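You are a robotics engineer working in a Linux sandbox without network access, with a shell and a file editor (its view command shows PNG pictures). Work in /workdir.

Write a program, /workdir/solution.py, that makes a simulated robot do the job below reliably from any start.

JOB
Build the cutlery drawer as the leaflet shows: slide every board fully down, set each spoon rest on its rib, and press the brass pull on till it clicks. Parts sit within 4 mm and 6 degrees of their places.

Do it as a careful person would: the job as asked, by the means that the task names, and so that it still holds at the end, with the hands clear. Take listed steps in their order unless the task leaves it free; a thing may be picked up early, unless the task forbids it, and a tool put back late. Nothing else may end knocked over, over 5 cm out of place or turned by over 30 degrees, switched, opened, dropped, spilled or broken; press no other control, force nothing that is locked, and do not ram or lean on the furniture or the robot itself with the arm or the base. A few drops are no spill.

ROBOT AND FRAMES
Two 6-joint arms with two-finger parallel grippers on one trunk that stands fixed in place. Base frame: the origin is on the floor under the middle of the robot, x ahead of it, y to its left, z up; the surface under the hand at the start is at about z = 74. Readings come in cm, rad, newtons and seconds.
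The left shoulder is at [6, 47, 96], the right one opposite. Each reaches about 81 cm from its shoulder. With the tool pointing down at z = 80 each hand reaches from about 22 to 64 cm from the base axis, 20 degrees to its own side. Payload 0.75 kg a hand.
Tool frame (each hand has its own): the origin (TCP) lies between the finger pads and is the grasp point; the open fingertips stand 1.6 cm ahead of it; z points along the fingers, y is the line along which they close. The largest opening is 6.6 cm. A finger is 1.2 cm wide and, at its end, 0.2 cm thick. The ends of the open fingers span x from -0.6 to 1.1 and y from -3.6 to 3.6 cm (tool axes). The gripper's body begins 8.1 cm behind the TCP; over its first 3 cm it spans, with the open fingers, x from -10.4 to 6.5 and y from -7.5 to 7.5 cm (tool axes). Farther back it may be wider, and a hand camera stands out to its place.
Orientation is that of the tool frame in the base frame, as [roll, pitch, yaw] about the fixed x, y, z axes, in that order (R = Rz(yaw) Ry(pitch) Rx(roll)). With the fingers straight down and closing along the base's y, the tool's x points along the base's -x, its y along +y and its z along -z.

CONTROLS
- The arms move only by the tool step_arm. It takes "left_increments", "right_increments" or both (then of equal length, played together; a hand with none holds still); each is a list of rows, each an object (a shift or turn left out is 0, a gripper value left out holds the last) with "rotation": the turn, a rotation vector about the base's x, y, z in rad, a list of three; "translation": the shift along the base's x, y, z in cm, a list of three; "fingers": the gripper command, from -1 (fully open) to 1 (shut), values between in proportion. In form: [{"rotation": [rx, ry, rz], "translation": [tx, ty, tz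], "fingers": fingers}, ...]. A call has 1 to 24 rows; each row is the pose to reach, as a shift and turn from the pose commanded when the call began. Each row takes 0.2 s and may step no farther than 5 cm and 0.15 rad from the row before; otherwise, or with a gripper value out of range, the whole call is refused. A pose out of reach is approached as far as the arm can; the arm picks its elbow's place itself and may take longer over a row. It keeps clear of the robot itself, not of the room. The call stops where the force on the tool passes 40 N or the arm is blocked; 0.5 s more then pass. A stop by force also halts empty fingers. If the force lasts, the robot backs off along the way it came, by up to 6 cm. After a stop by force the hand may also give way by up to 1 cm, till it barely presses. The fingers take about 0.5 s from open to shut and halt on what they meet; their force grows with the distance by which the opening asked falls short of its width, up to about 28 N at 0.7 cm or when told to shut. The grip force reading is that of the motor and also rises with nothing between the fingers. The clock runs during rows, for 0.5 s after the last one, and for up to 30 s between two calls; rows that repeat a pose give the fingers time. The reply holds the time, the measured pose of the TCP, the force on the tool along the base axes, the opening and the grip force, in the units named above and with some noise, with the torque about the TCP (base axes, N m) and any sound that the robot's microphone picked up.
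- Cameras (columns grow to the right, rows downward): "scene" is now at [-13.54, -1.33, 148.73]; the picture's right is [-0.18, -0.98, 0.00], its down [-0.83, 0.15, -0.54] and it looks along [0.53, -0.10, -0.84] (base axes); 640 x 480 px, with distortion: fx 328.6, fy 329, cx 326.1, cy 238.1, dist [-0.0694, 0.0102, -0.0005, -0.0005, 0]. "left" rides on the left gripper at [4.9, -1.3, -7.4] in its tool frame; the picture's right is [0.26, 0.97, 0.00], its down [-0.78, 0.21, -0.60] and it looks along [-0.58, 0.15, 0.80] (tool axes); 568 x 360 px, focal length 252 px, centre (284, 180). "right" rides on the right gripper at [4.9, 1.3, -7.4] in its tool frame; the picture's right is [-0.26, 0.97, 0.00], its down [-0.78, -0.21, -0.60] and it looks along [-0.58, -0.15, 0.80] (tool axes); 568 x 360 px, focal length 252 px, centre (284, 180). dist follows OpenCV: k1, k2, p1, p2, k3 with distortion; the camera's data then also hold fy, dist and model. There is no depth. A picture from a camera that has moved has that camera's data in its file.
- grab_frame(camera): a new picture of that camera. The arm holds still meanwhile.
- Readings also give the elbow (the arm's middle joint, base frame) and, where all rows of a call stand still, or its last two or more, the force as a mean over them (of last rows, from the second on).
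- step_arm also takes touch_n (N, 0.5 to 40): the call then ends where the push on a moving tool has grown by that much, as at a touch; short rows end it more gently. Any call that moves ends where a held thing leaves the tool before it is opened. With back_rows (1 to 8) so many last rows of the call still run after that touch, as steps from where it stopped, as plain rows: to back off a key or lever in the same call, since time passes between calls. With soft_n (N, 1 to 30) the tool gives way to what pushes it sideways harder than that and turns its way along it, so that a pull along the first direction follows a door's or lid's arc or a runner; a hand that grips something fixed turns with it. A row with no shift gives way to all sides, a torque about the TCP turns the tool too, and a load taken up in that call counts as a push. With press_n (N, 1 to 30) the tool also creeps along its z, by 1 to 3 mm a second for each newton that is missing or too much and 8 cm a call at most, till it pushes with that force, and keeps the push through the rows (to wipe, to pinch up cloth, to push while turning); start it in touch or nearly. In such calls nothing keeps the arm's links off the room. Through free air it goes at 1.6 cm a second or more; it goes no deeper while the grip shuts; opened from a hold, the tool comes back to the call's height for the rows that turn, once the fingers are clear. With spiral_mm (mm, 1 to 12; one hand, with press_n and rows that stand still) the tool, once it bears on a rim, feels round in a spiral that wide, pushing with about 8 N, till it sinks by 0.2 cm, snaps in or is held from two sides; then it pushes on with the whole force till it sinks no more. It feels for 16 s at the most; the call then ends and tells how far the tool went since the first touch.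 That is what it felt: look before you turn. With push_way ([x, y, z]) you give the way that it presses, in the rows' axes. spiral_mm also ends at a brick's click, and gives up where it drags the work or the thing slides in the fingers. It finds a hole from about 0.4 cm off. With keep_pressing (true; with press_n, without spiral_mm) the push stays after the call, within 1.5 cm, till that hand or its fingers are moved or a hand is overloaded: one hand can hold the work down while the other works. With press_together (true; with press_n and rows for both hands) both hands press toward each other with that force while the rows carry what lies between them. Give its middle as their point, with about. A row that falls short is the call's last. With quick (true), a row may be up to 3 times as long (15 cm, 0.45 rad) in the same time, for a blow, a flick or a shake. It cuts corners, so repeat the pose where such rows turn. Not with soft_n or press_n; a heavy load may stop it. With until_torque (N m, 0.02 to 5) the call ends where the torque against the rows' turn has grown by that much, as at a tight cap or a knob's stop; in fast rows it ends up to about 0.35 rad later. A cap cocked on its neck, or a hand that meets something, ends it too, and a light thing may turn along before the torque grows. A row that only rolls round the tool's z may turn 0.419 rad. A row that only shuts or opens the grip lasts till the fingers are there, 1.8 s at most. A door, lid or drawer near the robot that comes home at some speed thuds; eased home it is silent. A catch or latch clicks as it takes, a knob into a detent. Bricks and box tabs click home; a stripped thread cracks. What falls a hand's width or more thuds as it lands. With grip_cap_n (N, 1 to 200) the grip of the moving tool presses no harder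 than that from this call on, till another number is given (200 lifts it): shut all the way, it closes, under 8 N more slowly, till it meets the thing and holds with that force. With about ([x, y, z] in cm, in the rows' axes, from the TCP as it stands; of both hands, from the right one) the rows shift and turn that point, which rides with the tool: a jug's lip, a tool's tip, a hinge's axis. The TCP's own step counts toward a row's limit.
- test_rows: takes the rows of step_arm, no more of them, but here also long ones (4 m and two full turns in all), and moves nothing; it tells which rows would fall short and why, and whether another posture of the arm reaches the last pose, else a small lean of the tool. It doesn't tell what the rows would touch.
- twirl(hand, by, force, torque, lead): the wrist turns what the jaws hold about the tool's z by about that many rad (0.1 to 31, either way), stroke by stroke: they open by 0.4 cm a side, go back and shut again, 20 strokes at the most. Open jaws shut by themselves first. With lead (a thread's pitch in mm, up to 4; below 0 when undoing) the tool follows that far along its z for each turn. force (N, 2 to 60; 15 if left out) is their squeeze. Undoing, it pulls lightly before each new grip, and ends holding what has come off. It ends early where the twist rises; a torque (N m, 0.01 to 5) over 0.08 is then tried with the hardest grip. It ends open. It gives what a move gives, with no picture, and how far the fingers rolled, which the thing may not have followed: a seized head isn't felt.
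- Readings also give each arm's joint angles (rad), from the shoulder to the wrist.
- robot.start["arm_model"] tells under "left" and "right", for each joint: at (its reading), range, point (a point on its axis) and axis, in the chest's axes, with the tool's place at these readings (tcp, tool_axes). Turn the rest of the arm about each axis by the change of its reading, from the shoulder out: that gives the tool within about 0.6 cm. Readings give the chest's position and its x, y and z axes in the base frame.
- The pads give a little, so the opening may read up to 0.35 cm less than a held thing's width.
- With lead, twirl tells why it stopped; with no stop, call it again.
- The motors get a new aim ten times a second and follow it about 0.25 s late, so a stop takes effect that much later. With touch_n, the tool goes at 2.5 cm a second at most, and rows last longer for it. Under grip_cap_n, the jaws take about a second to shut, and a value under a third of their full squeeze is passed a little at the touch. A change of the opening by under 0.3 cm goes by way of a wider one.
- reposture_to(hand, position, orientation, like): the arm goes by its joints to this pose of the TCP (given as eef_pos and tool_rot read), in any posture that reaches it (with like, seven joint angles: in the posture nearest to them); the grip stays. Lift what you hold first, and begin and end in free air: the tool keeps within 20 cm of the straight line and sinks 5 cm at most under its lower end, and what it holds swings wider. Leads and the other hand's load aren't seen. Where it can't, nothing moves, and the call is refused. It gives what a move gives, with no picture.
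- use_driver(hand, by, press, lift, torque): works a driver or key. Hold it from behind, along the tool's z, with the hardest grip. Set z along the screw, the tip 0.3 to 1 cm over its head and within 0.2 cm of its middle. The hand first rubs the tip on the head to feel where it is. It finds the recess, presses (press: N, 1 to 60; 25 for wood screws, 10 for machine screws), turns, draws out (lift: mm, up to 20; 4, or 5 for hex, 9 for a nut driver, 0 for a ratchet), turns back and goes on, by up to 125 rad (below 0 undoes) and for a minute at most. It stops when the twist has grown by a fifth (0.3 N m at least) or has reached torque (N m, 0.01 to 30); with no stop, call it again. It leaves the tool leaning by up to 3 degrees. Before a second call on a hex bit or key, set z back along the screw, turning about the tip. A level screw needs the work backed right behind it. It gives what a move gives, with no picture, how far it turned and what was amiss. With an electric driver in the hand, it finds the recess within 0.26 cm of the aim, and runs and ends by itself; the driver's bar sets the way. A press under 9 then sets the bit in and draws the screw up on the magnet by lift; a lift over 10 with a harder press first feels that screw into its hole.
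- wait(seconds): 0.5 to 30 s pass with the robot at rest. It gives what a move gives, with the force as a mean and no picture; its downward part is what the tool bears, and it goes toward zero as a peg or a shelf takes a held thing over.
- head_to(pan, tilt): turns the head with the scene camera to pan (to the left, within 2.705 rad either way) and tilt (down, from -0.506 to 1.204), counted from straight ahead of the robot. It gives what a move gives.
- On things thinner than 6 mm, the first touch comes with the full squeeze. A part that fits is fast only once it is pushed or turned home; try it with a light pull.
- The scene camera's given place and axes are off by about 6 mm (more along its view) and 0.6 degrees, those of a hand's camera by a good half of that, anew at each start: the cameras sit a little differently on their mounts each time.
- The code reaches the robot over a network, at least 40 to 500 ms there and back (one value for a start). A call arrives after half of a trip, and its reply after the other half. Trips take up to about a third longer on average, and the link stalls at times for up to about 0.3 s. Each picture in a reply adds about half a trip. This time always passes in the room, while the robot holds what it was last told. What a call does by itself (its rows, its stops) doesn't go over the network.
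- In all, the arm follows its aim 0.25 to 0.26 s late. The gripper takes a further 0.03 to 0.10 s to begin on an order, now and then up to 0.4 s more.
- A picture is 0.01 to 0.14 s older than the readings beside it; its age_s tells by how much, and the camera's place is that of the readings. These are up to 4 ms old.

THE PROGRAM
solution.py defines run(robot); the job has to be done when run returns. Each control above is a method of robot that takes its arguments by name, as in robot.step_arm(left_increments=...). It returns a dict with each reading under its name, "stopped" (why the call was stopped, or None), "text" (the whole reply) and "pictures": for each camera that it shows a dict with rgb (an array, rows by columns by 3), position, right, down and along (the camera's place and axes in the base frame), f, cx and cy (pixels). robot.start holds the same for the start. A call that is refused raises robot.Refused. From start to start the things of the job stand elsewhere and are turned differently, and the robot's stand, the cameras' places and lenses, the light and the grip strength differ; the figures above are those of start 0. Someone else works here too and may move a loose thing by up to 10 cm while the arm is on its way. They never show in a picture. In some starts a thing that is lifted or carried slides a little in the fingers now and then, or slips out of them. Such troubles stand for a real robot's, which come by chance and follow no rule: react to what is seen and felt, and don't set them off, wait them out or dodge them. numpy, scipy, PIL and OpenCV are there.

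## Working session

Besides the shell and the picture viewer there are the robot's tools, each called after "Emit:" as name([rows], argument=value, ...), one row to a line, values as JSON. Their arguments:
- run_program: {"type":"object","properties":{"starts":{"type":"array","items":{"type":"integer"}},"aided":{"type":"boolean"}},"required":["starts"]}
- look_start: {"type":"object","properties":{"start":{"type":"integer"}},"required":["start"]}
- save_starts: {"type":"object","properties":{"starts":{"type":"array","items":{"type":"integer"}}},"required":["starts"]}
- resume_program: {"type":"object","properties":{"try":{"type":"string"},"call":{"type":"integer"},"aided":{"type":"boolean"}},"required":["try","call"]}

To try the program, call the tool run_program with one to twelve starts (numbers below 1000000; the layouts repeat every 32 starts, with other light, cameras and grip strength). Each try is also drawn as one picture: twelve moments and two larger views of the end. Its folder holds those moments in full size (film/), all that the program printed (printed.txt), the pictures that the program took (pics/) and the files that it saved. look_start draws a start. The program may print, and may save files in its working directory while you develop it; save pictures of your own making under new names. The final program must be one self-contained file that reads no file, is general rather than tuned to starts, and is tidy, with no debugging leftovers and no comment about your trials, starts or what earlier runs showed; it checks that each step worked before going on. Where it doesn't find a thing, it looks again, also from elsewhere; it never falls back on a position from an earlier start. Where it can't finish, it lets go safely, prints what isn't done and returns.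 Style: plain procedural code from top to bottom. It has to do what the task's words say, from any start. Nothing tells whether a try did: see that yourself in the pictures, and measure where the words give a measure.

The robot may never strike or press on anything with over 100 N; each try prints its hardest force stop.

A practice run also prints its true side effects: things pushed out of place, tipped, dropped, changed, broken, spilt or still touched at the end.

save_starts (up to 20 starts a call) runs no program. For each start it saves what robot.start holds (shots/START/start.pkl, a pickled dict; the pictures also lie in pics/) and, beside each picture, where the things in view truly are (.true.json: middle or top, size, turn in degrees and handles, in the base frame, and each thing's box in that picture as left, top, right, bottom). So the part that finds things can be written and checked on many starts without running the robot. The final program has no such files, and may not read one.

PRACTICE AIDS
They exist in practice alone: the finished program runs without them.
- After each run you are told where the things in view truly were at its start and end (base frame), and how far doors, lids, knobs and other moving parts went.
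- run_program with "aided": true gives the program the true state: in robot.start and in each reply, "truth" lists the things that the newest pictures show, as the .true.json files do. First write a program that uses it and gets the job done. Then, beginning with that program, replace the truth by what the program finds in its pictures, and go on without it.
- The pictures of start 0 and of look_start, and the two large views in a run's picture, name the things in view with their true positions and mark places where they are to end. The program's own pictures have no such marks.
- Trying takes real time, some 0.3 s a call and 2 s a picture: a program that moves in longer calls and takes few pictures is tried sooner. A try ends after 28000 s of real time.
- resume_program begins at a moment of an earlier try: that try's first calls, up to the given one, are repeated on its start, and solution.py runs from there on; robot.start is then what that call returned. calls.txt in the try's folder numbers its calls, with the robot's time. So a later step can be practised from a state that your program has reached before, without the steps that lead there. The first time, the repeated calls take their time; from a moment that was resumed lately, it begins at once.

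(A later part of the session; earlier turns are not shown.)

```bash
cd /workdir && cat src/e_yfind.py src/f_motion.py
```

```text
# ------------------------------------------------------------------ finding the things

DIRECTIONS = 12


def pixel_grid(left, top, right, bottom, stride):
    return np.stack(np.meshgrid(np.arange(left, right, stride), np.arange(top, bottom, stride)), -1).astype(float)


def evidence(view):
    """How well each pixel suits an edge of each direction, each material, and all but each material.

    What is known to be something else, and the picture's border, speak neither for nor against."""
    light = np.log(view.image.mean(2) + 15)
    slope, maps = (cv2.Sobel(light, cv2.CV_32F, 1, 0) + 1j * cv2.Sobel(light, cv2.CV_32F, 0, 1)) / 8, []
    for k in range(DIRECTIONS):
        turned = slope * np.exp(-2j * np.pi * k / DIRECTIONS)
        contrast = 3 * np.maximum(turned.real - np.abs(turned.imag), 0).astype(np.float32)
        maps.append(cv2.dilate(contrast ** 2 / (contrast ** 2 + 0.008), np.ones((3, 3))))
    maps = np.concatenate([maps, view.like.transpose(2, 0, 1), 1 - view.like.transpose(2, 0, 1)])
    grid = pixel_grid(0, 0, *view.size, 2)
    material = cast(bodies(), view.T[:3, 3], pixel_rays(view, grid.reshape(-1, 2)))[1].reshape(grid.shape[:2])
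    known = cv2.resize((material != TABLE).astype(np.uint8), view.size, interpolation=cv2.INTER_NEAREST)
    known[[0, -1]] = known[:, [0, -1]] = 1
    known = cv2.dilate(known, np.ones((3, 3))) > 0
    for material in (BRASS, GREEN):
        maps[DIRECTIONS + material, known] = np.maximum(maps[DIRECTIONS + material, known], 0.3)
    plain = [k for k in range(len(maps)) if k - DIRECTIONS not in (BRASS, GREEN)]
    maps[plain] = np.where(known, 0.35, maps[plain])
    return maps


def template(view, scene):
    """Points on the bodies' edges, on their faces and round them, with the map of evidence that each should suit."""
    corners = project(view, np.vstack([carry(T, shape.outline) for _, shape, T in scene]))[0]
    low, high = corners.min(0), corners.max(0)
    stride = max(1.0, (high - low).max() / 40)
    S = edge_samples(view, scene, [None], 2.5 * stride)
    plain = (np.abs(S.sign) > 0.2) & ~np.isin(S.material, (BRASS, GREEN)).any(1)
    heading = np.arctan2(S.normal[:, 1] * S.sign, S.normal[:, 0] * S.sign)[plain]
    alike = (np.cos(heading[:, None] - heading) ** 8).sum(1)
    groups = [(S.points[plain], np.round(heading * DIRECTIONS / 2 / np.pi).astype(int) % DIRECTIONS, alike ** -0.8)]
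    grid = pixel_grid(*(low - 5 * stride), *(high + 5 * stride), stride)
    rays = pixel_rays(view, grid.reshape(-1, 2))
    distance, material, _, who = cast(scene, view.T[:3, 3], rays)
    points = view.T[:3, 3] + rays * (distance - 3 * (who < 0))[:, None]
    main = np.bincount(material[who >= 0], minlength=2)[1:].argmax() + 1
    if main in (GREEN, WALNUT, BRASS, PAPER) and (material == main).sum() > 0.15 * (who >= 0).sum():
        inside = material == main
        away = ndimage.distance_transform_edt(who.reshape(grid.shape[:2]) < 0).ravel()
        for chosen, index in ((inside, main), ((away > 1.2) & (away < 2.5), len(ALBEDO) + main)):
            chosen = W.random.permutation(np.flatnonzero(chosen))[:50]
            groups.append((points[chosen], np.full(len(chosen), DIRECTIONS + index), np.ones(len(chosen))))
    groups = [(points, index, weights / weights.sum()) for points, index, weights in groups if len(index) > 3]
    points, index, weights = [np.concatenate(column) for column in zip(*groups)] or [None] * 3
    return (points, index, weights / len(groups)) if groups else None


def likely_poses(view, parts, turns, area, count):
    """The poses in the area (x, x, y, y) at which the parts, each a shape and a pose, best suit the picture."""
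    view.T = place(W.camera[view.name])
    maps, middle, found = evidence(view), np.array([np.mean(area[:2]), np.mean(area[2:]), TABLE_Z]), []
    size = parts[0][0].radius
    stride = np.linalg.norm(middle - view.T[:3, 3]) / view.K[0, 0] * (1.6 if size < 5 else 2.5)
    shifts = np.pad(pixel_grid(*np.array(area)[[0, 2, 1, 3]], stride).reshape(-1, 2) - middle[:2], ((0, 0), (0, 1)))
    seen_shifts = (shifts @ view.T[:3, :3]).astype(np.float32)
    for turn in turns:
        T = shift(*middle) @ turn
        marks = template(view, [(None, shape, T @ within) for shape, within in parts])
        if marks is None:
            continue
        c = project(view, marks[0])[1].astype(np.float32)
        depth = np.maximum(c[:, 2] + seen_shifts[:, 2:], 1)
        u, v = [((c[:, a] + seen_shifts[:, a:a + 1]) / depth * view.K[a, a] + view.K[a, 2] + 0.5).clip(0, view.size[a] - 1)
                for a in (0, 1)]
        score = maps[marks[1], v.astype(int), u.astype(int)] @ marks[2]
        for _ in range(count):
            best = score.argmax()
            found.append((score[best], shift(*shifts[best]) @ T))
            score[np.linalg.norm(shifts - shifts[best], axis=1) < 2] = 0
    chosen = []
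    for score, T in sorted(found, key=lambda entry: -entry[0]):
        if len(chosen) < count and all(np.linalg.norm(offset(T, U) * [1, 1, 1, 7, 7, 3]) > 2.5 for _, U in chosen):
            chosen.append((score, T))
    return chosen


def headings(span, stride, middle=0, z=0.0):
    return [pose(rot_z(a), (0, 0, z)) for a in np.radians(middle + np.arange(-span / 2, span / 2, stride))]


def lose(thing):
    W.things = [other for other in W.things if thing not in (other, other.parent)]
    if thing not in W.missing:
        W.missing.append(thing)


def suppose(thing, view, T, play):
    """Takes it that the thing is where the camera sees T, within this play (cm, degrees) of its height and lean."""
    put(thing, W.camera[view.name], inv(view.T) @ T, spread(0.5, 15))
    loosen(thing, spread((0, 0, 6), 0), inv(T) @ along(T[:3, 3], view.T[:3, 3]))
    attach(thing, None)
    constrain(thing, None, T, spread((50, 50, play[0]), (play[1], play[1], min(15, 45 / thing.shape.radius))), upright=True)


def turned_apart(kind, A, B):
    turns = (0, np.pi) if kind in EITHER_WAY else (0,)
    return min(np.linalg.norm(offset(A, B @ pose(rot_z(turn)))[3:]) for turn in turns)


def find(thing, view, turns, area, play, least):
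    """Searches the picture for the thing, and together with the parts that stand in it. Tells whether it is there.

    The thing's lead tells by how much it suits the picture better than when it is turned otherwise."""
    parts = [child for child in W.frames if child.parent is thing and child not in W.missing]
    lose(thing)
    shapes = [(thing.shape, np.eye(4))] + [(part.shape, part.T) for part in parts]
    candidates = likely_poses(view, shapes, turns, area, 10 if thing.kind == 'pull' or thing.fallen else 6)
    known, start, others = W.things, snapshot(), obstacles()
    W.things, results = known + [thing] + parts, [(0, start, np.eye(4))]
    for score, T in candidates:
        if score > max(candidates[0][0] - 0.13, 0.45):
            restore(start)
            view.T = place(W.camera[view.name])
            suppose(thing, view, T, play)
            wanted = parts + [thing] * (thing.kind not in FIXED)
            share = fit(view, wanted)[1] if wanted else score
            if thing.kind in FIXED or room(np.r_[carry(place(thing), thing.shape.middle), 0][None], others, 0) > 0.3:
                results.append(((min(share, 1.1) + score) / 2, snapshot(), place(thing)))
    thing.share, state, T = max(results, key=lambda result: result[0])
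    thing.lead = min([0.12] + [thing.share - share for share, _, U in results if turned_apart(thing.kind, T, U) > 0.25])
    restore(state if thing.share > least else start)
    if thing.share > least:
        W.missing.remove(thing)
    else:
        W.things = known
    return thing.share > least


def resting(kind, fallen):
    """The ways in which a part can stand on the table (the pull also tipped onto its lip) and, once fallen, lie on it."""
    shape, poses = SHAPES[kind], []
    turns = [np.eye(3)] + [rot_x(0.4)] * (kind == 'pull')
    turns += [rot_x(QUARTER), rot_x(-QUARTER), rot_x(np.pi), rot_y(QUARTER), rot_y(-QUARTER)] * fallen
    for R in turns:
        corners = (shape.outline - shape.middle) @ R.T
        if R[2, 2] > 0.9 or np.ptp(corners[:, 2]) < 3.2 * np.ptp(corners[:, :2], axis=0).min():
            span = 180 if abs(R[2, 2]) > 0.9 and kind in EITHER_WAY else 360
            poses += [T @ pose(R, (0, 0, -corners[:, 2].min())) @ shift(*-shape.middle)
                      for T in headings(span, min(15, 80 / shape.radius))]
    return poses


def around(point, reach):
    return point[0] - reach, point[0] + reach, point[1] - reach, point[1] + reach


def table_edge(view):
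    """From how far ahead the table is seen."""
    grid = pixel_grid(18, -45, 45, 45, 0.5)
    u, v = project(view, np.dstack([grid, np.full(grid.shape[:2], TABLE_Z)]))[0].astype(np.float32).transpose(2, 0, 1)
    table = cv2.remap(view.like[..., TABLE], u, v, cv2.INTER_LINEAR).mean(0)
    return grid[0, np.argmax(table > 0.6 * table.max()), 0]


# ------------------------------------------------------------------ room to move
# Hands, arms and loads are sets of spheres (x, y, z, radius); the things are boxes.

def hand_spheres(hand, opening):
    spheres = [(5.9, 1.5 * MIRROR[hand], -8, 1.7)] + [(x, 0, -12.6, 3.0) for x in (-4, -6.3, -8.6)]
    spheres += [(x, y, -9.5, 1.8) for x in (-1.1, 1.3) for y in np.linspace(-6, 6, 6)]
    spheres += [(0, 0, z, 3.7) for z in (-13, -17, -21)]
    for back in (0.15, 0.5, 0.95, 1.5, 2.2, 3.0, 4.0, 5.2, 6.6, 8.2):
        radius = 0.1 + 0.17 * back
        for x in np.linspace(radius - 0.35 - 0.33 * min(back, 7), 0.8 + 0.21 * back - radius, 3):
            spheres += [(x, s * (opening / 2 + 0.09 * back + radius), 1.62 - back, radius) for s in (-1, 1)]
    return np.array(spheres)


def moved(T, spheres):
    """The spheres at one or many poses."""
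    points = spheres[:, :3] @ np.swapaxes(T[..., :3, :3], -1, -2) + T[..., None, :3, 3]
    return np.concatenate([points, np.broadcast_to(spheres[:, 3:], points.shape[:-1] + (1,))], -1)


def arm_spheres(hand, joints):
    """Spheres of the arm, the hand and what it holds, for a list of postures."""
    riding, load = hand_spheres(hand, W.opening[hand]), W.held[hand]
    if load:
        riding = np.vstack([riding, np.pad(carry(load.T, load.shape.outline), ((0, 0), (0, 1)))])
    tool, elbow, wrist = [np.array(x) for x in zip(*[links(hand, q)[:3] for q in joints])]
    limbs = [a + (elbow - a) * share for a in (wrist, shoulder(hand)) for share in np.linspace(0.15, 1, 6)]
    return np.concatenate([moved(tool, riding), np.pad(np.stack(limbs, 1), ((0, 0), (0, 0), (0, 1)), constant_values=4.5)], 1)


def box_distance(points, low, high):
    beyond = np.maximum(low - points, points - high)
    return np.sqrt((np.maximum(beyond, 0) ** 2).sum(-1)) + np.minimum(beyond.max(-1), 0)


def obstacles(but=()):
    standing = [thing for thing in W.things if thing not in but and thing not in W.held.values()]
    return [(thing.shape, place(thing)) for thing in standing] + [(PLATE, np.eye(4)), (MAST, np.eye(4))]


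def room(spheres, things, floor=TABLE_Z):
    """For each set of spheres, its least distance from the table and from the things."""
    points, radius = spheres[..., :3], spheres[..., 3]
    gap = points[..., 2] - floor
    for shape, T in things:
        local = (points - T[:3, 3]) @ T[:3, :3]
        distance = box_distance(local, shape.low, shape.high)
        near = distance - radius < 3
        distance[near] = box_distance(local[near][:, None], shape.boxes[:, :, 0], shape.boxes[:, :, 1]).min(1)
        gap = np.minimum(gap, distance)
    return (gap - radius).min(-1)


def apart(spheres, others):
    """For each set of spheres, its least distance from the others; an arm's place is less sure than a thing's."""
    others = others[(others[:, 3] > 1) | (np.arange(len(others)) % 3 == 0)]
    return np.array([(cdist(s[:, :3], others[:, :3]) - s[:, 3:] - others[:, 3]).min() for s in spheres]) - 1.5


def arm_room(hand, joints):
    spheres, other = arm_spheres(hand, joints), OTHER[hand]
    return np.minimum(room(spheres, obstacles()), apart(spheres, arm_spheres(other, [true_joints(other)])[0]))


# ------------------------------------------------------------------ moving

def finger_command(opening):
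    return float(np.clip(1 - opening / 3.3, -1, 1))


def step(hand, rows, **options):
    read(W.robot.step_arm(**{hand + '_increments': rows}, **options))
    return not W.reply['stopped'] and 'out of reach' not in W.reply['text']


def send(hand, aims, opening=None, **options):
    """Commands the tool through these poses, a row or more for each. Tells whether it ran to the end."""
    poses = [W.aim[hand]]
    for T in aims:
        start, way = poses[-1], offset(poses[-1], T)
        count = int(max(np.linalg.norm(way[:3]) / 4.5, np.linalg.norm(way[3:]) / 0.135)) + 1
        poses += [between(start, T, (k + 1) / count) for k in range(count)]
    poses = poses[1:]
    while poses:
        start, rows = W.aim[hand], []
        for T in poses[:24]:
            turn = rotvec(T[:3, :3] @ start[:3, :3].T)
            if np.linalg.norm(turn) > 1.5:
                break
            rows.append({'translation': (T[:3, 3] - start[:3, 3]).tolist(), 'rotation': turn.tolist()})
            if opening is not None:
                rows[-1]['fingers'] = finger_command(opening)
        if not step(hand, rows, **options):
            W.aim[hand] = tool_at(hand, W.q[hand] + W.friction[hand][:, 0])
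            return False
        W.aim[hand], poses = poses[len(rows) - 1], poses[len(rows):]
    return True


def learn_friction(hand, behind, direction, distance):
    """Takes in by how much the joints that have just moved are behind their commands."""
    drift = np.stack([np.full(6, 0.015), DEAD_BAND / 4], 1) ** 2 * (distance + 0.005)
    cov, H = W.friction_cov[hand] + drift[:, None] * np.eye(2), np.stack([np.abs(direction), direction], 1)
    reach = (cov @ H[:, :, None])[..., 0]
    gain = reach / ((reach * H).sum(1) + 0.0015 ** 2)[:, None]
    W.friction[hand] += gain * np.clip(behind - (W.friction[hand] * H).sum(1), -0.03, 0.03)[:, None]
    W.friction[hand][:, 1] = W.friction[hand][:, 1].clip(DEAD_BAND / 3, DEAD_BAND * 2)
    W.friction_cov[hand] = cov - gain[:, :, None] * reach[:, None]


def drive(hand, path, opening=None, free=True):
    """Leads the joints along the path, with commands that allow for their sag and friction; in free air it learns these.

    Small steps of the command are followed only roughly, so it ends with a twitch of the last joint. After that
    the big joints are relieved, or they would creep on."""
    (sag, band), start, path = W.friction[hand].T, W.q[hand], np.array(path) - W.arm[hand].T
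    path = np.vstack([path, path[-1], path[-1] + [0, 0, 0, 0, 0, 0.03], path[-1]])
    lead, commands = np.zeros(6), []
    for before, goal in zip(np.vstack([start, path]), path):
        lead = np.clip(lead + 6 * (goal - before), -band, band)
        commands.append(goal + sag + lead)
    if not send(hand, [tool_at(hand, q) for q in commands + [commands[-1] - lead * [1, 1, 1, 0, 0, 0]]], opening):
        return False
    gone = W.q[hand] - start
    direction = np.where(np.abs(lead) > 0.95 * band, np.sign(lead), np.sign(gone) * (np.abs(gone) > 0.003))
    learn_friction(hand, commands[-1] - W.q[hand], direction * free, np.linalg.norm(gone))
    return True


def paced(hand, corners, pace):
    """Postures, one a row, along straight joint moves between the corners, easing in and out."""
    dense = np.vstack([np.linspace(a, b, 12, endpoint=False) for a, b in zip(corners, corners[1:])] + [corners[-1]])
    tools = [tool_at(hand, q) for q in dense]
    steps = np.array([offset(a, b) for a, b in zip(tools, tools[1:])])
    length = np.r_[0, np.cumsum(np.max([np.linalg.norm(steps[:, :3], axis=1) / 4, np.linalg.norm(steps[:, 3:], axis=1) / 0.125,
                                        np.abs(np.diff(dense, axis=0)).max(1) / 0.14], 0) + 1e-9)]
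    count = int(length[-1] / pace) + 3
    speed = np.minimum(np.minimum(np.arange(count) + 1, count - np.arange(count)), 3.0)
    return np.array([np.interp(np.cumsum(speed) / speed.sum() * length[-1], length, joint) for joint in dense.T]).T


def raised(q, angle):
    return np.clip(q + angle * np.array([0, -1, 0, 0, np.cos(q[3]), 0]), JOINT_LOW, JOINT_HIGH)


def above(hand, T, height):
    """A posture with the hand about this high over T."""
    straight = max([z for z in np.linspace(0, height, 8) if joints_for(hand, shift(z=z) @ T)[1] > 0], default=0)
    return raised(joints_for(hand, shift(z=straight) @ T)[0], (height - straight) / 50)


def in_the_clear(hand, postures, ends):
    """Which postures keep their distance; near the ends of a way they need not keep more than these do."""
    needed = np.min([np.abs(postures - q).max(1) * 6 + gap - 0.3 for q, gap in ends], 0)
    return arm_room(hand, postures) > np.minimum(needed, 2.5)


def route(hand, goal):
    """Corners of a joint path to the goal that keeps clear of everything, or None."""
    start = true_joints(hand)
    ends = list(zip((start, goal), arm_room(hand, [start, goal])))
    if ends[1][1] < 0:
        return None
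    stops = [raised(q, angle) for q in (start, goal) for angle in (0.1, 0.25, 0.45)] + [PARKED]
    stops += [above(hand, tool_at(hand, q), height) for q in (start, goal) for height in (4, 9)]
    for q in (start, goal, (start + goal) / 2):
        stops += [raised(q + W.random.normal(size=6) * [0.25, 0.15, 0.3, 0.2, 0.3, 0.5], 0.2) for _ in range(14)]
    stops = np.array(stops)
    stops = np.vstack([start, goal, stops[in_the_clear(hand, stops, ends)]])
    length, tested = cdist(stops, stops, w=[2, 3, 2, 1, 1, 0.5]) + 0.1, set()
    for _ in range(120):
        before, path = dijkstra(length, indices=0, return_predecessors=True)[1], [1]
        while before[path[0]] >= 0:
            path.insert(0, before[path[0]])
        for leg in sorted(set(zip(path, path[1:])) - tested):
            if not in_the_clear(hand, paced(hand, stops[list(leg)], 0.5), ends).all():
                length[leg] = length[leg[::-1]] = 0
                break
            tested.add(leg)
        else:
            return stops[path] if len(path) > 1 else None
    return None


def travel(hand, goal, opening=None):
    """Takes the arm to a posture, sending the other one away if it is in the way."""
    if np.abs(goal - true_joints(hand)).max() < 0.03:
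        return True
    corners, other = route(hand, goal), OTHER[hand]
    if corners is None and not W.held[other] and route(other, PARKED) is not None:
        park(other)
        corners = route(hand, goal)
    return corners is not None and drive(hand, paced(hand, corners, 0.75 if W.held[hand] else 1.0), opening)


def park(hand):
    """Takes the arm out of the way. There the robot is told the pose outright, so that its command is known exactly."""
    if np.abs(PARKED - true_joints(hand)).max() > 0.1 and travel(hand, PARKED):
        T = tool_at(hand, PARKED)
        angles = np.array([np.arctan2(T[2, 1], T[2, 2]), -np.arcsin(T[2, 0]), yaw_of(T)])
        read(W.robot.reposture_to(hand=hand, position=T[:3, 3].tolist(), orientation=angles.tolist(),
                                  like=np.insert(PARKED, 2, 0).tolist()))
        W.aim[hand], W.friction[hand][:, 0] = T, SAG


def joints_to(hand, frame, T, q=None):
    """The posture, near the present one, that brings the hand or what it holds to T."""
    return joints_near(hand, T @ inv(place_in(frame, W.arm[hand])), true_joints(hand) if q is None else q)


def line(hand, frame, T, stride):
    """Postures that take the hand or what it holds straight to T, by about stride a row."""
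    start, path = place(frame), [true_joints(hand)]
    way = offset(start, T)
    count = int(max(np.linalg.norm(way[:3]), 20 * np.linalg.norm(way[3:])) / stride) + 1
    for k in range(count):
        path.append(joints_to(hand, frame, between(start, T, (k + 1) / count), path[-1]))
    return path[1:]


def glide(hand, frame, T, stride=1.0, opening=None, free=True):
    return drive(hand, line(hand, frame, T, stride), opening, free)


def settle(hand, frame, T, tolerance, tries=4):
    """Brings the hand or what it holds to T within the tolerance. Where it can, it uses the wrist, which sticks least."""
    for _ in range(tries):
        now, q = place(frame), true_joints(hand)
        miss = offset(now, T) / tolerance
        if np.abs(miss).max() < 1:
            return True
        J = np.kron(np.eye(2), now[:3, :3].T) @ joint_twists(hand, q, now[:3, 3]) / tolerance[:, None]
        turn = np.linalg.lstsq(J[:, 3:], miss, rcond=None)[0]
        if np.abs(miss - J[:, 3:] @ turn).max() < 0.85:
            drive(hand, [q + np.r_[0, 0, 0, turn]])
        else:
            drive(hand, line(hand, frame, T, 0.5))
    return np.abs(offset(place(frame), T) / tolerance).max() < 1


def set_fingers(hand, opening):
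    step(hand, [{'fingers': finger_command(opening)}] * 2)
```

```bash
cd /workdir && cat src/g_plan.py
```

```text
# ------------------------------------------------------------------ what goes where, and by which grip

SEATS = {                      # in the shell's frame, in the order of the leaflet
    'end board': [flat(END_X[0], 0, QUARTER, FLOOR_Z), flat(END_X[1], 0, -QUARTER, FLOOR_Z)],
    'long divider': [flat(LONG_X, y, 0, FLOOR_Z) for y in LONG_Y],
    'cross divider': [flat(x, 0, QUARTER, FLOOR_Z) for x in CROSS_X],
    'spoon rest': [flat(RIB_X, y, QUARTER, FLOOR_Z) for y in RIB_Y],
    'front': [flat(18.22, 0, QUARTER, 0.12)],
    'pull': [flat(18.22, 0, QUARTER, 6.82)]}
EITHER_WAY = ('cross divider', 'spoon rest')
ENTRY = {'end board': 6.1, 'long divider': 6.1, 'cross divider': 6.1, 'spoon rest': 4.8, 'front': 3.3, 'pull': 1.4}
GRIP_SPOTS = {                 # x of the spots, their y and heights, the width there, and the opening that comes to it
    'shell': ((-12.5, -7, -2, 1, 6.7, 12.4), 11.2, (6.0,), 1.22, 3.8),
    'end board': ((-2.7, -1.7, 1.7, 2.7), 0, (4.2, 5.0), 0.9, 2.5),
    'long divider': ((-6, -3, 0, 2, 7), 0, (3.4, 4.2), 0.6, 2.3),
    'cross divider': ((-2.73, 2.73), 0, (3.6, 4.3), 0.6, 2.3),
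    'spoon rest': ((0,), 0, (2.2, 2.6), 2.4, 4.4),
    'front': ((-3, 0, 3), 0, (7.2, 7.9), 1.5, 3.3),
    'pull': ((0,), -1, (2.2,), 4.0, 5.8)}
HAND_BULK = np.array([(-8.6, 0, -12.6, 3), (5.6, 0, -8.8, 2.4), (0, -5.8, -9.8, 2.1), (0, 5.8, -9.8, 2.1)])
FRONT_BULK = np.array([(x, -0.2, 1, 1) for x in np.linspace(-12.6, 12.6, 18)])


def grips(kind):
    """Tool poses in the thing's frame, and what speaks against each."""
    spots, y, heights, _, _ = GRIP_SPOTS[kind]
    choices = list(itertools.product(spots, (y, -y) if kind == 'shell' else (y,), heights, (1, -1), range(-36, 37, 9)))
    poses = [pose(rot_y(np.radians(lean)) @ np.diag([-side, side, -1]), (x, y, z + 1.6 * np.cos(np.radians(lean)) - 1.6))
             for x, y, z, side, lean in choices]
    droop = 0.25 if kind == 'front' else 0.08
    return np.array(poses), np.array([(lean / 27) ** 2 + droop * abs(x) + 2 * (z - heights[0]) for x, _, z, _, lean in choices])


def jaws(kind, grip):
    """The width that a grip takes, and the opening that comes to it."""
    return GRIP_SPOTS[kind][3:] if abs(grip[1, 1]) > 0.5 else (np.ptp(SHAPES[kind].outline @ grip[:3, 1]), 6.6)


def ease_at(hand, tools, lift):
    """How well the hand reaches these poses and those above them, clear of the leaflet and of the robot's own plate."""
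    ease = np.minimum(joints_for(hand, tools)[1], joints_for(hand, shift(z=lift) @ tools)[1] + 0.3)
    ease = np.minimum(ease, tools[..., 0, 3] - 22)
    tall = [(shape, T) for shape, T in obstacles() if shape.high[2] > 15]
    ease[ease > 0] = np.minimum(ease[ease > 0], 2 * (room(moved(tools[ease > 0], HAND_BULK), tall, 0) - 0.7))
    return ease


def grip_quality(hand, tools, opening, things):
    """How well the hand can come down to each of these poses among the things; below 0 it can't."""
    quality, spheres = ease_at(hand, tools, 3.5), hand_spheres(hand, opening)
    for z in (0, 1.5, 3, 5):
        good = quality > 0
        quality[good] = np.minimum(quality[good], 10 * (room(moved(shift(z=z) @ tools[good], spheres), things) - 0.15))
    return quality


def pick_quality(hand, part, shells=None):
    """How well each grip picks the part up: with the shell where it stands, or at each of these poses."""
    tools, opening = place(part) @ grips(part.kind)[0], GRIP_SPOTS[part.kind][4]
    if shells is None:
        return grip_quality(hand, tools, opening, obstacles(but=[part]))[None]
    quality = np.tile(grip_quality(hand, tools, opening, obstacles(but=[part] + in_shell())), (len(shells), 1))
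    near = np.flatnonzero(np.linalg.norm(shells[:, :3, 3] - place(part)[:3, 3], axis=1) < 32)
    spheres, back = hand_spheres(hand, opening), np.linalg.inv(shells[near])
    spheres = np.vstack([spheres[:1], spheres[(spheres[:, 3] > 0.9) & (spheres[:, 2] > -6)]])
    for k in np.flatnonzero(quality[0] > 0):
        placed = moved(back @ tools[k], spheres)
        gap = box_distance(placed[..., :3], np.array([-17.4, -12.4, 0]), np.array([18.5, 12.4, 7.5])) - placed[..., 3]
        quality[near, k] = np.minimum(quality[near, k], 3 * (gap.min(1) - 0.7))
    return quality


def ways_to_seat(job, shells=None):
    """Each hand, part, seat and turn, with how good each grip is for it (below 0: no good) at each pose of the shell."""
    (kind, seats, parts), stands = job, place(W.shell)[None] if shells is None else shells
    poses, costs = grips(kind)
    built = [(thing.shape, place_in(thing, W.shell)) for thing in in_shell() if thing not in parts]
    space = np.full(len(stands), 4.0)
    if kind == 'front':
        space = 3 * (room(moved(stands @ SEATS[kind][0], FRONT_BULK), obstacles(but=parts + in_shell()), 0) - 1)
    for hand in HANDS if parts else ():
        picks = [pick_quality(hand, part, shells) for part in parts]
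        spheres = hand_spheres(hand, GRIP_SPOTS[kind][3] + 0.8)
        for seat, turn in itertools.product(seats, (0, np.pi) if kind in EITHER_WAY else (0,)):
            goal = SEATS[kind][seat] @ pose(rot_z(turn))
            k = np.flatnonzero((np.max(picks, (0, 1)) > 0) & (room(moved(goal @ poses, spheres), built, 0) > 0.25))
            ease = np.minimum(ease_at(hand, stands[:, None] @ (goal @ poses[k]), ENTRY[kind] + 1), space[:, None])
            for part, pick_ease in zip(parts, picks) if len(k) else ():
                values = 2 + 2 * np.sqrt(ease.clip(0, 4)) + 0.7 * np.sqrt(pick_ease[:, k].clip(0, 2)) - costs[k]
                values = np.where(np.minimum(ease, pick_ease[:, k]) > 0, values.clip(0.1), -1)
                yield SimpleNamespace(part=part, seat=seat, goal=goal, hand=hand, grips=poses[k], values=values)


def open_jobs():
    """For each step of the leaflet that isn't done: the kind of part, its free seats, and the parts that may go in next."""
    jobs = []
    for kind, seats in SEATS.items():
        parts = [thing for thing in W.things if thing.kind == kind]
        free = [seat for seat in range(len(seats)) if seat not in [part.seat for part in parts]]
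        loose = [part for part in parts if part.seat is None]
        if free:
            jobs.append((kind, free, [part for part in loose if part.parent is W.shell] or loose))
    return jobs


def best_way():
    """The best way to go on with the shell where it stands, or None."""
    ways = [way for way in ways_to_seat(open_jobs()[0]) if way.values.max() > 0]
    for way in ways:
        values = way.values[0] + W.random.normal(size=len(way.grips)) * 0.3 * min(W.setbacks, 3)
        way.grip, way.value = way.grips[np.argmax(np.where(way.values[0] > 0, values, -9))], values.max()
    return max(ways, key=lambda way: way.value, default=None)


# ------------------------------------------------------------------ setting a part aside

def loose_grips(part):
    """Sets of grips to move a part by. A small one may be taken by its sides or by its ends, from all round."""
    if part.kind not in ('spoon rest', 'pull'):
        return [grips(part.kind)[0]]
    pinch = (0, 0, 1.3) if part.kind == 'spoon rest' else (0, -1, 1.2)
    choices = list(itertools.product((0, np.pi), np.radians(range(0, 360, 9)), (0.3, 0.7)))
    return [np.array([pose(rot_z(closing + side) @ rot_y(lean), pinch) @ shift(z=depth - 1.6) for side, lean, depth in choices])
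            for closing in (0, QUARTER)]


def place_aside(part, choices):
    """The best of the choices (hand, grip, quality) and a free place to set the part down: upright, or nearer to that."""
    others, stances = obstacles(but=[part]), np.array(resting(part.kind, part.fallen))
    uprightness = stances[:, 2, 2].round()
    stances = stances[(np.abs(stances[:, 2, 2] - uprightness) < 0.01) & (uprightness >= min(round(place(part)[2, 2]) + 1, 1))]
    spots = W.random.uniform((W.table_edge + 4, -57, TABLE_Z), (62, 45, TABLE_Z), (3000, 3))
    targets = np.array([shift(*spot) @ stances[W.random.integers(len(stances))] for spot in spots])
    clear = room(moved(targets, np.pad(part.shape.outline[::3], ((0, 0), (0, 1)))), others, 0)
    handy = np.max([ease_at('right', targets @ grip, 3.5) for grip in grips(part.kind)[0][[4, 13]]], 0)
    liking = np.minimum(clear, 6) + np.clip(handy, -4, 4) + np.minimum(np.abs(spots[:, 1]), 45) / 6 + 10 * targets[:, 2, 2]
    chosen = [k for k in np.argsort(-liking) if clear[k] > 2][:200]
    options = []
    for hand, grip, quality in choices if chosen else ():
        opening = jaws(part.kind, grip)[1]
        least = np.minimum(grip_quality(hand, targets[chosen] @ grip, opening, others), quality)
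        value = liking[chosen] + 5 * np.sqrt(np.clip(least, 0, 4)) - 3 * (place(part) @ grip)[2, 2] - opening
        n = np.argmax(np.where(least > 0, value, -99))
        if least[n] > 0:
            options.append(SimpleNamespace(part=part, hand=hand, grip=grip, target=targets[chosen[n]], value=value[n]))
    return max(options, key=lambda option: option.value, default=None)


def way_aside(part):
    choices = []
    for hand, poses in itertools.product(HANDS, loose_grips(part)):
        quality = grip_quality(hand, place(part) @ poses, jaws(part.kind, poses[0])[1], obstacles(but=[part]))
        choices += [(hand, poses[k], quality[k]) for k in np.flatnonzero(quality > 0)]
    return place_aside(part, choices)


# ------------------------------------------------------------------ where the shell should stand

CELL_TURN = np.radians(5)
FOOT_RADIUS = 19               # how far from its middle the shell rubs on the table
STAYING = 3.0                  # what it is worth not to have to slide the shell


def shell_routes(things):
    """The poses to which the shell can be slid, how long the way is, and for each the pose before it on the way."""
    origin, free = np.array([0.0, -60.0]), np.ones((200, 240), np.uint8)
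    free[:37] = 0
    others = np.vstack([carry(T, shape.outline) for shape, T in things])
    others = others[others[:, 2] < TABLE_Z + 9]
    free[tuple(np.clip(np.round((others[:, :2] - origin) * 2).astype(int), 0, (199, 239)).T)] = 0
    distance = cv2.distanceTransform(free, cv2.DIST_L2, 5) / 2
    start = place(W.shell)
    rim = np.vstack([carry(place_in(thing, W.shell), thing.shape.outline) for thing in in_shell()])[:, :2]
    corners = cv2.boxPoints(cv2.minAreaRect(rim.astype(np.float32)))
    rim = np.vstack([np.linspace(corners[k - 1], corners[k], 24, endpoint=False) for k in range(4)])
    xs = start[0, 3] + np.arange(np.floor(28 - start[0, 3]), np.ceil(66 - start[0, 3]))
    ys = start[1, 3] + np.arange(np.floor(-28 - start[1, 3]), np.ceil(22 - start[1, 3]))
    X, Y, A = np.meshgrid(xs, ys, yaw_of(start) + CELL_TURN * np.arange(72), indexing='ij')
    gap = np.full(X.shape, 9.0)
    for u, v in rim:
        i = np.round((X + u * np.cos(A[0, 0]) - v * np.sin(A[0, 0]) - origin[0]) * 2).astype(int)
        j = np.round((Y + u * np.sin(A[0, 0]) + v * np.cos(A[0, 0]) - origin[1]) * 2).astype(int)
        gap = np.minimum(gap, distance[i.clip(0, 199), j.clip(0, 239)])
    first = np.abs(xs - start[0, 3]).argmin(), np.abs(ys - start[1, 3]).argmin(), 0
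    near = (np.hypot(X - X[first], Y - Y[first]) < 2.5) & (np.abs(wrap(A - A[first])) < 0.1)
    usable = near | ((gap > 0.7) & (X > min(W.table_edge + 7, X[first])))
    number = np.where(usable, np.cumsum(usable).reshape(usable.shape) - 1, -1)
    padded = np.pad(np.pad(number, ((1, 1), (1, 1), (0, 0)), constant_values=-1), ((0, 0), (0, 0), (1, 1)), 'wrap')
    sources, targets, lengths = [], [], []
    for i, j, k in itertools.product(range(3), repeat=3):
        beside = padded[i:i + len(xs), j:j + len(ys), k:k + 72][usable]
        length = np.linalg.norm([i - 1, j - 1, 1.5 * (k - 1)]) * (1 + 3 / (gap[usable] + 0.2) ** 2)
        sources.append(np.flatnonzero(beside >= 0))
        targets.append(beside[beside >= 0])
        lengths.append(length[beside >= 0])
    graph = sparse.csr_matrix((np.concatenate(lengths), (np.concatenate(sources), np.concatenate(targets))))
    length, before = dijkstra(graph, indices=number[first], return_predecessors=True)
    poses = np.array([flat(*cell) for cell in zip(X[usable], Y[usable], A[usable])])
    return poses, np.where((gap[usable] > 1) | (length == 0), length, np.inf), before


def better_shell_path():
    """The way to the pose in which the most of the next parts can go in (None if none can), and how good that is."""
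    poses, length, before = shell_routes(obstacles(but=in_shell())[:-2])
    cells = np.r_[length.argmin(), W.random.permutation(np.flatnonzero(np.isfinite(length)))[:2500]]
    score, going = np.r_[STAYING, -0.03 * length[cells[1:]]], np.arange(len(cells))
    for number, job in enumerate(open_jobs()):
        (kind, seats, parts), shells = job, poses[cells[going]]
        values = -np.ones((len(seats) + len(parts), len(going)))
        for way in ways_to_seat(job, shells):
            value = np.where((shells @ way.goal)[:, 0, 3] > W.table_edge, way.values.max(1), -1)
            rows = [seats.index(way.seat), len(seats) + parts.index(way.part)]
            values[rows] = np.maximum(values[rows], value)
        score[going] += np.maximum(values, 0).sum(0) / (2 + 0.6 * number)
        if number == 0:
            score += np.where(values.max(0) < 0, -np.inf, values.max(0).clip(0, 6.3))
        going = going[(values[:len(seats)].min(0) > 0) & np.isfinite(score[going])]
        if not len(going):
            break
    path = [cells[score.argmax()]]
    while before[path[-1]] >= 0:
        path.append(before[path[-1]])
    return poses[path[::-1]] if np.isfinite(score.max()) else None, score.max()


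def hold_on_shell(path):
    """The hand and grip that take the shell farthest along the path with the least twist, and how far that is."""
    (poses, costs), options = grips('shell'), []
    built = [(thing.shape, place_in(thing, W.shell)) for thing in in_shell()[1:]]
    ahead = np.array([offset(T, path[min(k + 3, len(path) - 1)]) for k, T in enumerate(path)])[:, None]
    lever = poses[:, 0, 3] * ahead[..., 1] - poses[:, 1, 3] * ahead[..., 0]
    torque = (FOOT_RADIUS ** 2 * ahead[..., 5] - lever) / (np.linalg.norm(ahead * [1, 1, 0, 0, 0, FOOT_RADIUS], axis=-1) + 1e-6)
    tools, twisted = path[:, None] @ poses, path[:, None] @ poses
    twisted[..., :3, :3] = np.array([[rot_z(x) for x in row] for row in 0.5 * np.tanh(torque / 12)]) @ tools[..., :3, :3]
    for hand in HANDS:
        spheres = hand_spheres(hand, GRIP_SPOTS['shell'][4])
        good = (joints_for(hand, twisted)[1] > 1.2) & (room(moved(poses, spheres), built, 0) > 0.3)
        good &= np.abs(np.diff(joints_for(hand, np.r_[tools[:1], twisted])[0], axis=0)).max(-1) < 1
        good[0] &= ease_at(hand, tools[0], 3.5) > 0.3
        for k in range(0, len(path), 3):
            good[k, good[k]] = room(moved(twisted[k, good[k]], spheres), obstacles(but=in_shell())) > 0.5
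        good = good.cumprod(0)
        score = (good * np.clip(1.7 - np.abs(torque) / 15, 0.1, 1)).sum(0) - costs
        options += [(score[k], hand, poses[k], good[:, k].sum() - 1) for k in np.flatnonzero(good.sum(0) > 1)]
    return max(options, key=lambda option: option[0])[1:] if options else None


# ------------------------------------------------------------------ where to look from

def viewpoints(hand, spots, distances, most=120):
    """Postures, clear of everything, from which the hand's camera faces one of the spots."""
    count, lens = 15 * most, W.lens[hand]
    heading, drop = W.random.uniform(-np.pi, np.pi, count), W.random.uniform(0.35, 1.45, count)
    sight = np.c_[np.cos(heading) * np.cos(drop), np.sin(heading) * np.cos(drop), -np.sin(drop)]
    eyes = spots[W.random.integers(len(spots), size=count)] - sight * W.random.uniform(*distances, (count, 1))
    raise_aim = rot_x(np.arctan(-0.5 * lens.K[1, 2] / lens.K[1, 1]))
    cameras = np.array([pose(rot_z(a) @ rot_y(QUARTER + b) @ rot_z(roll) @ raise_aim, eye)
                        for a, b, roll, eye in zip(heading, drop, W.random.uniform(-np.pi, np.pi, count), eyes)])
    return usable(hand, cameras @ inv(place_in(W.camera[hand], W.arm[hand])), most)


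def usable(hand, tools, most):
    joints, ease = joints_for(hand, tools)
    joints = joints[(ease > 1) & (np.abs(joints[:, 3]) < 1.7)][:most]
    return joints[arm_room(hand, joints) > 3] if len(joints) else joints


def edges_in_view(hand, q, wanted):
    now, W.q[hand] = W.q[hand], q - W.arm[hand].T
    view = SimpleNamespace(name=hand, K=W.lens[hand].K, size=W.lens[hand].size, T=place(W.camera[hand]))
    scene = bodies()
    W.q[hand] = now
    return view, scene, edge_samples(view, scene, wanted, 9.0)


def expected_doubt(hand, q, part, prior):
    """How unsure the part's ends would still be, relative to the shell, after a picture from this posture."""
    view, scene, S = edges_in_view(hand, q, [part] + in_shell())
    G = sample_twists(view, S) @ adjoint(place(part))
    J = np.c_[G * (S.body == [body[0] for body in scene].index(part))[:, None], G]
    information = J.T @ (J * sample_weights(view, S, np.where(np.abs(S.sign) > 0.25, 1.5, 0.15))[:, None])
    information[:6, :6] += np.linalg.inv(prior)
    information[6:, 6:] += np.diag(spread(0.5, 1) ** -2)
    half = part.shape.high[0]
    return np.sqrt(np.diag(np.linalg.inv(information))[:6] @ np.array([1.3, 1.3, 1, 2, half, 1.3 * half]) ** 2)


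def watch(hand, part, anew=False):
    """Takes the hand to where its camera best shows how the part lies in the shell."""
    if W.opening[hand] < 6:
        set_fingers(hand, 6.6)
    now, J = true_joints(hand), twist_in(part, W.shell)
    prior = 2 * J @ W.cov @ J.T + np.diag(spread(0.1, (0.3, 1.5, 0.3)) ** 2)
    ends = carry(place(part), [(x * part.shape.high[0], 0, 1) for x in (-0.8, -0.3, 0.3, 0.8)])
    joints, options = viewpoints(hand, ends, (14, 32), 160)[:45], []
    if not anew and arm_room(hand, [now])[0] > 3:
        options.append((0.9 * expected_doubt(hand, now, part, prior), now))
    for _ in range(2):
        for q in joints:
            if not anew or np.linalg.norm(offset(tool_at(hand, now), tool_at(hand, q))[:3]) > 8:
                options.append((expected_doubt(hand, q, part, prior) * (1 + 0.05 * np.abs(q - now).max()), q))
        options.sort(key=lambda option: option[0])
        nearby = [tool_at(hand, q) @ nudge(W.random.normal(size=6) * spread(2.5, 9)) for _, q in options[:4] * 12]
        joints = usable(hand, np.array(nearby), 48)[:20] if nearby else []
    return any(route(hand, q) is not None and travel(hand, q) for _, q in options[:6])
```

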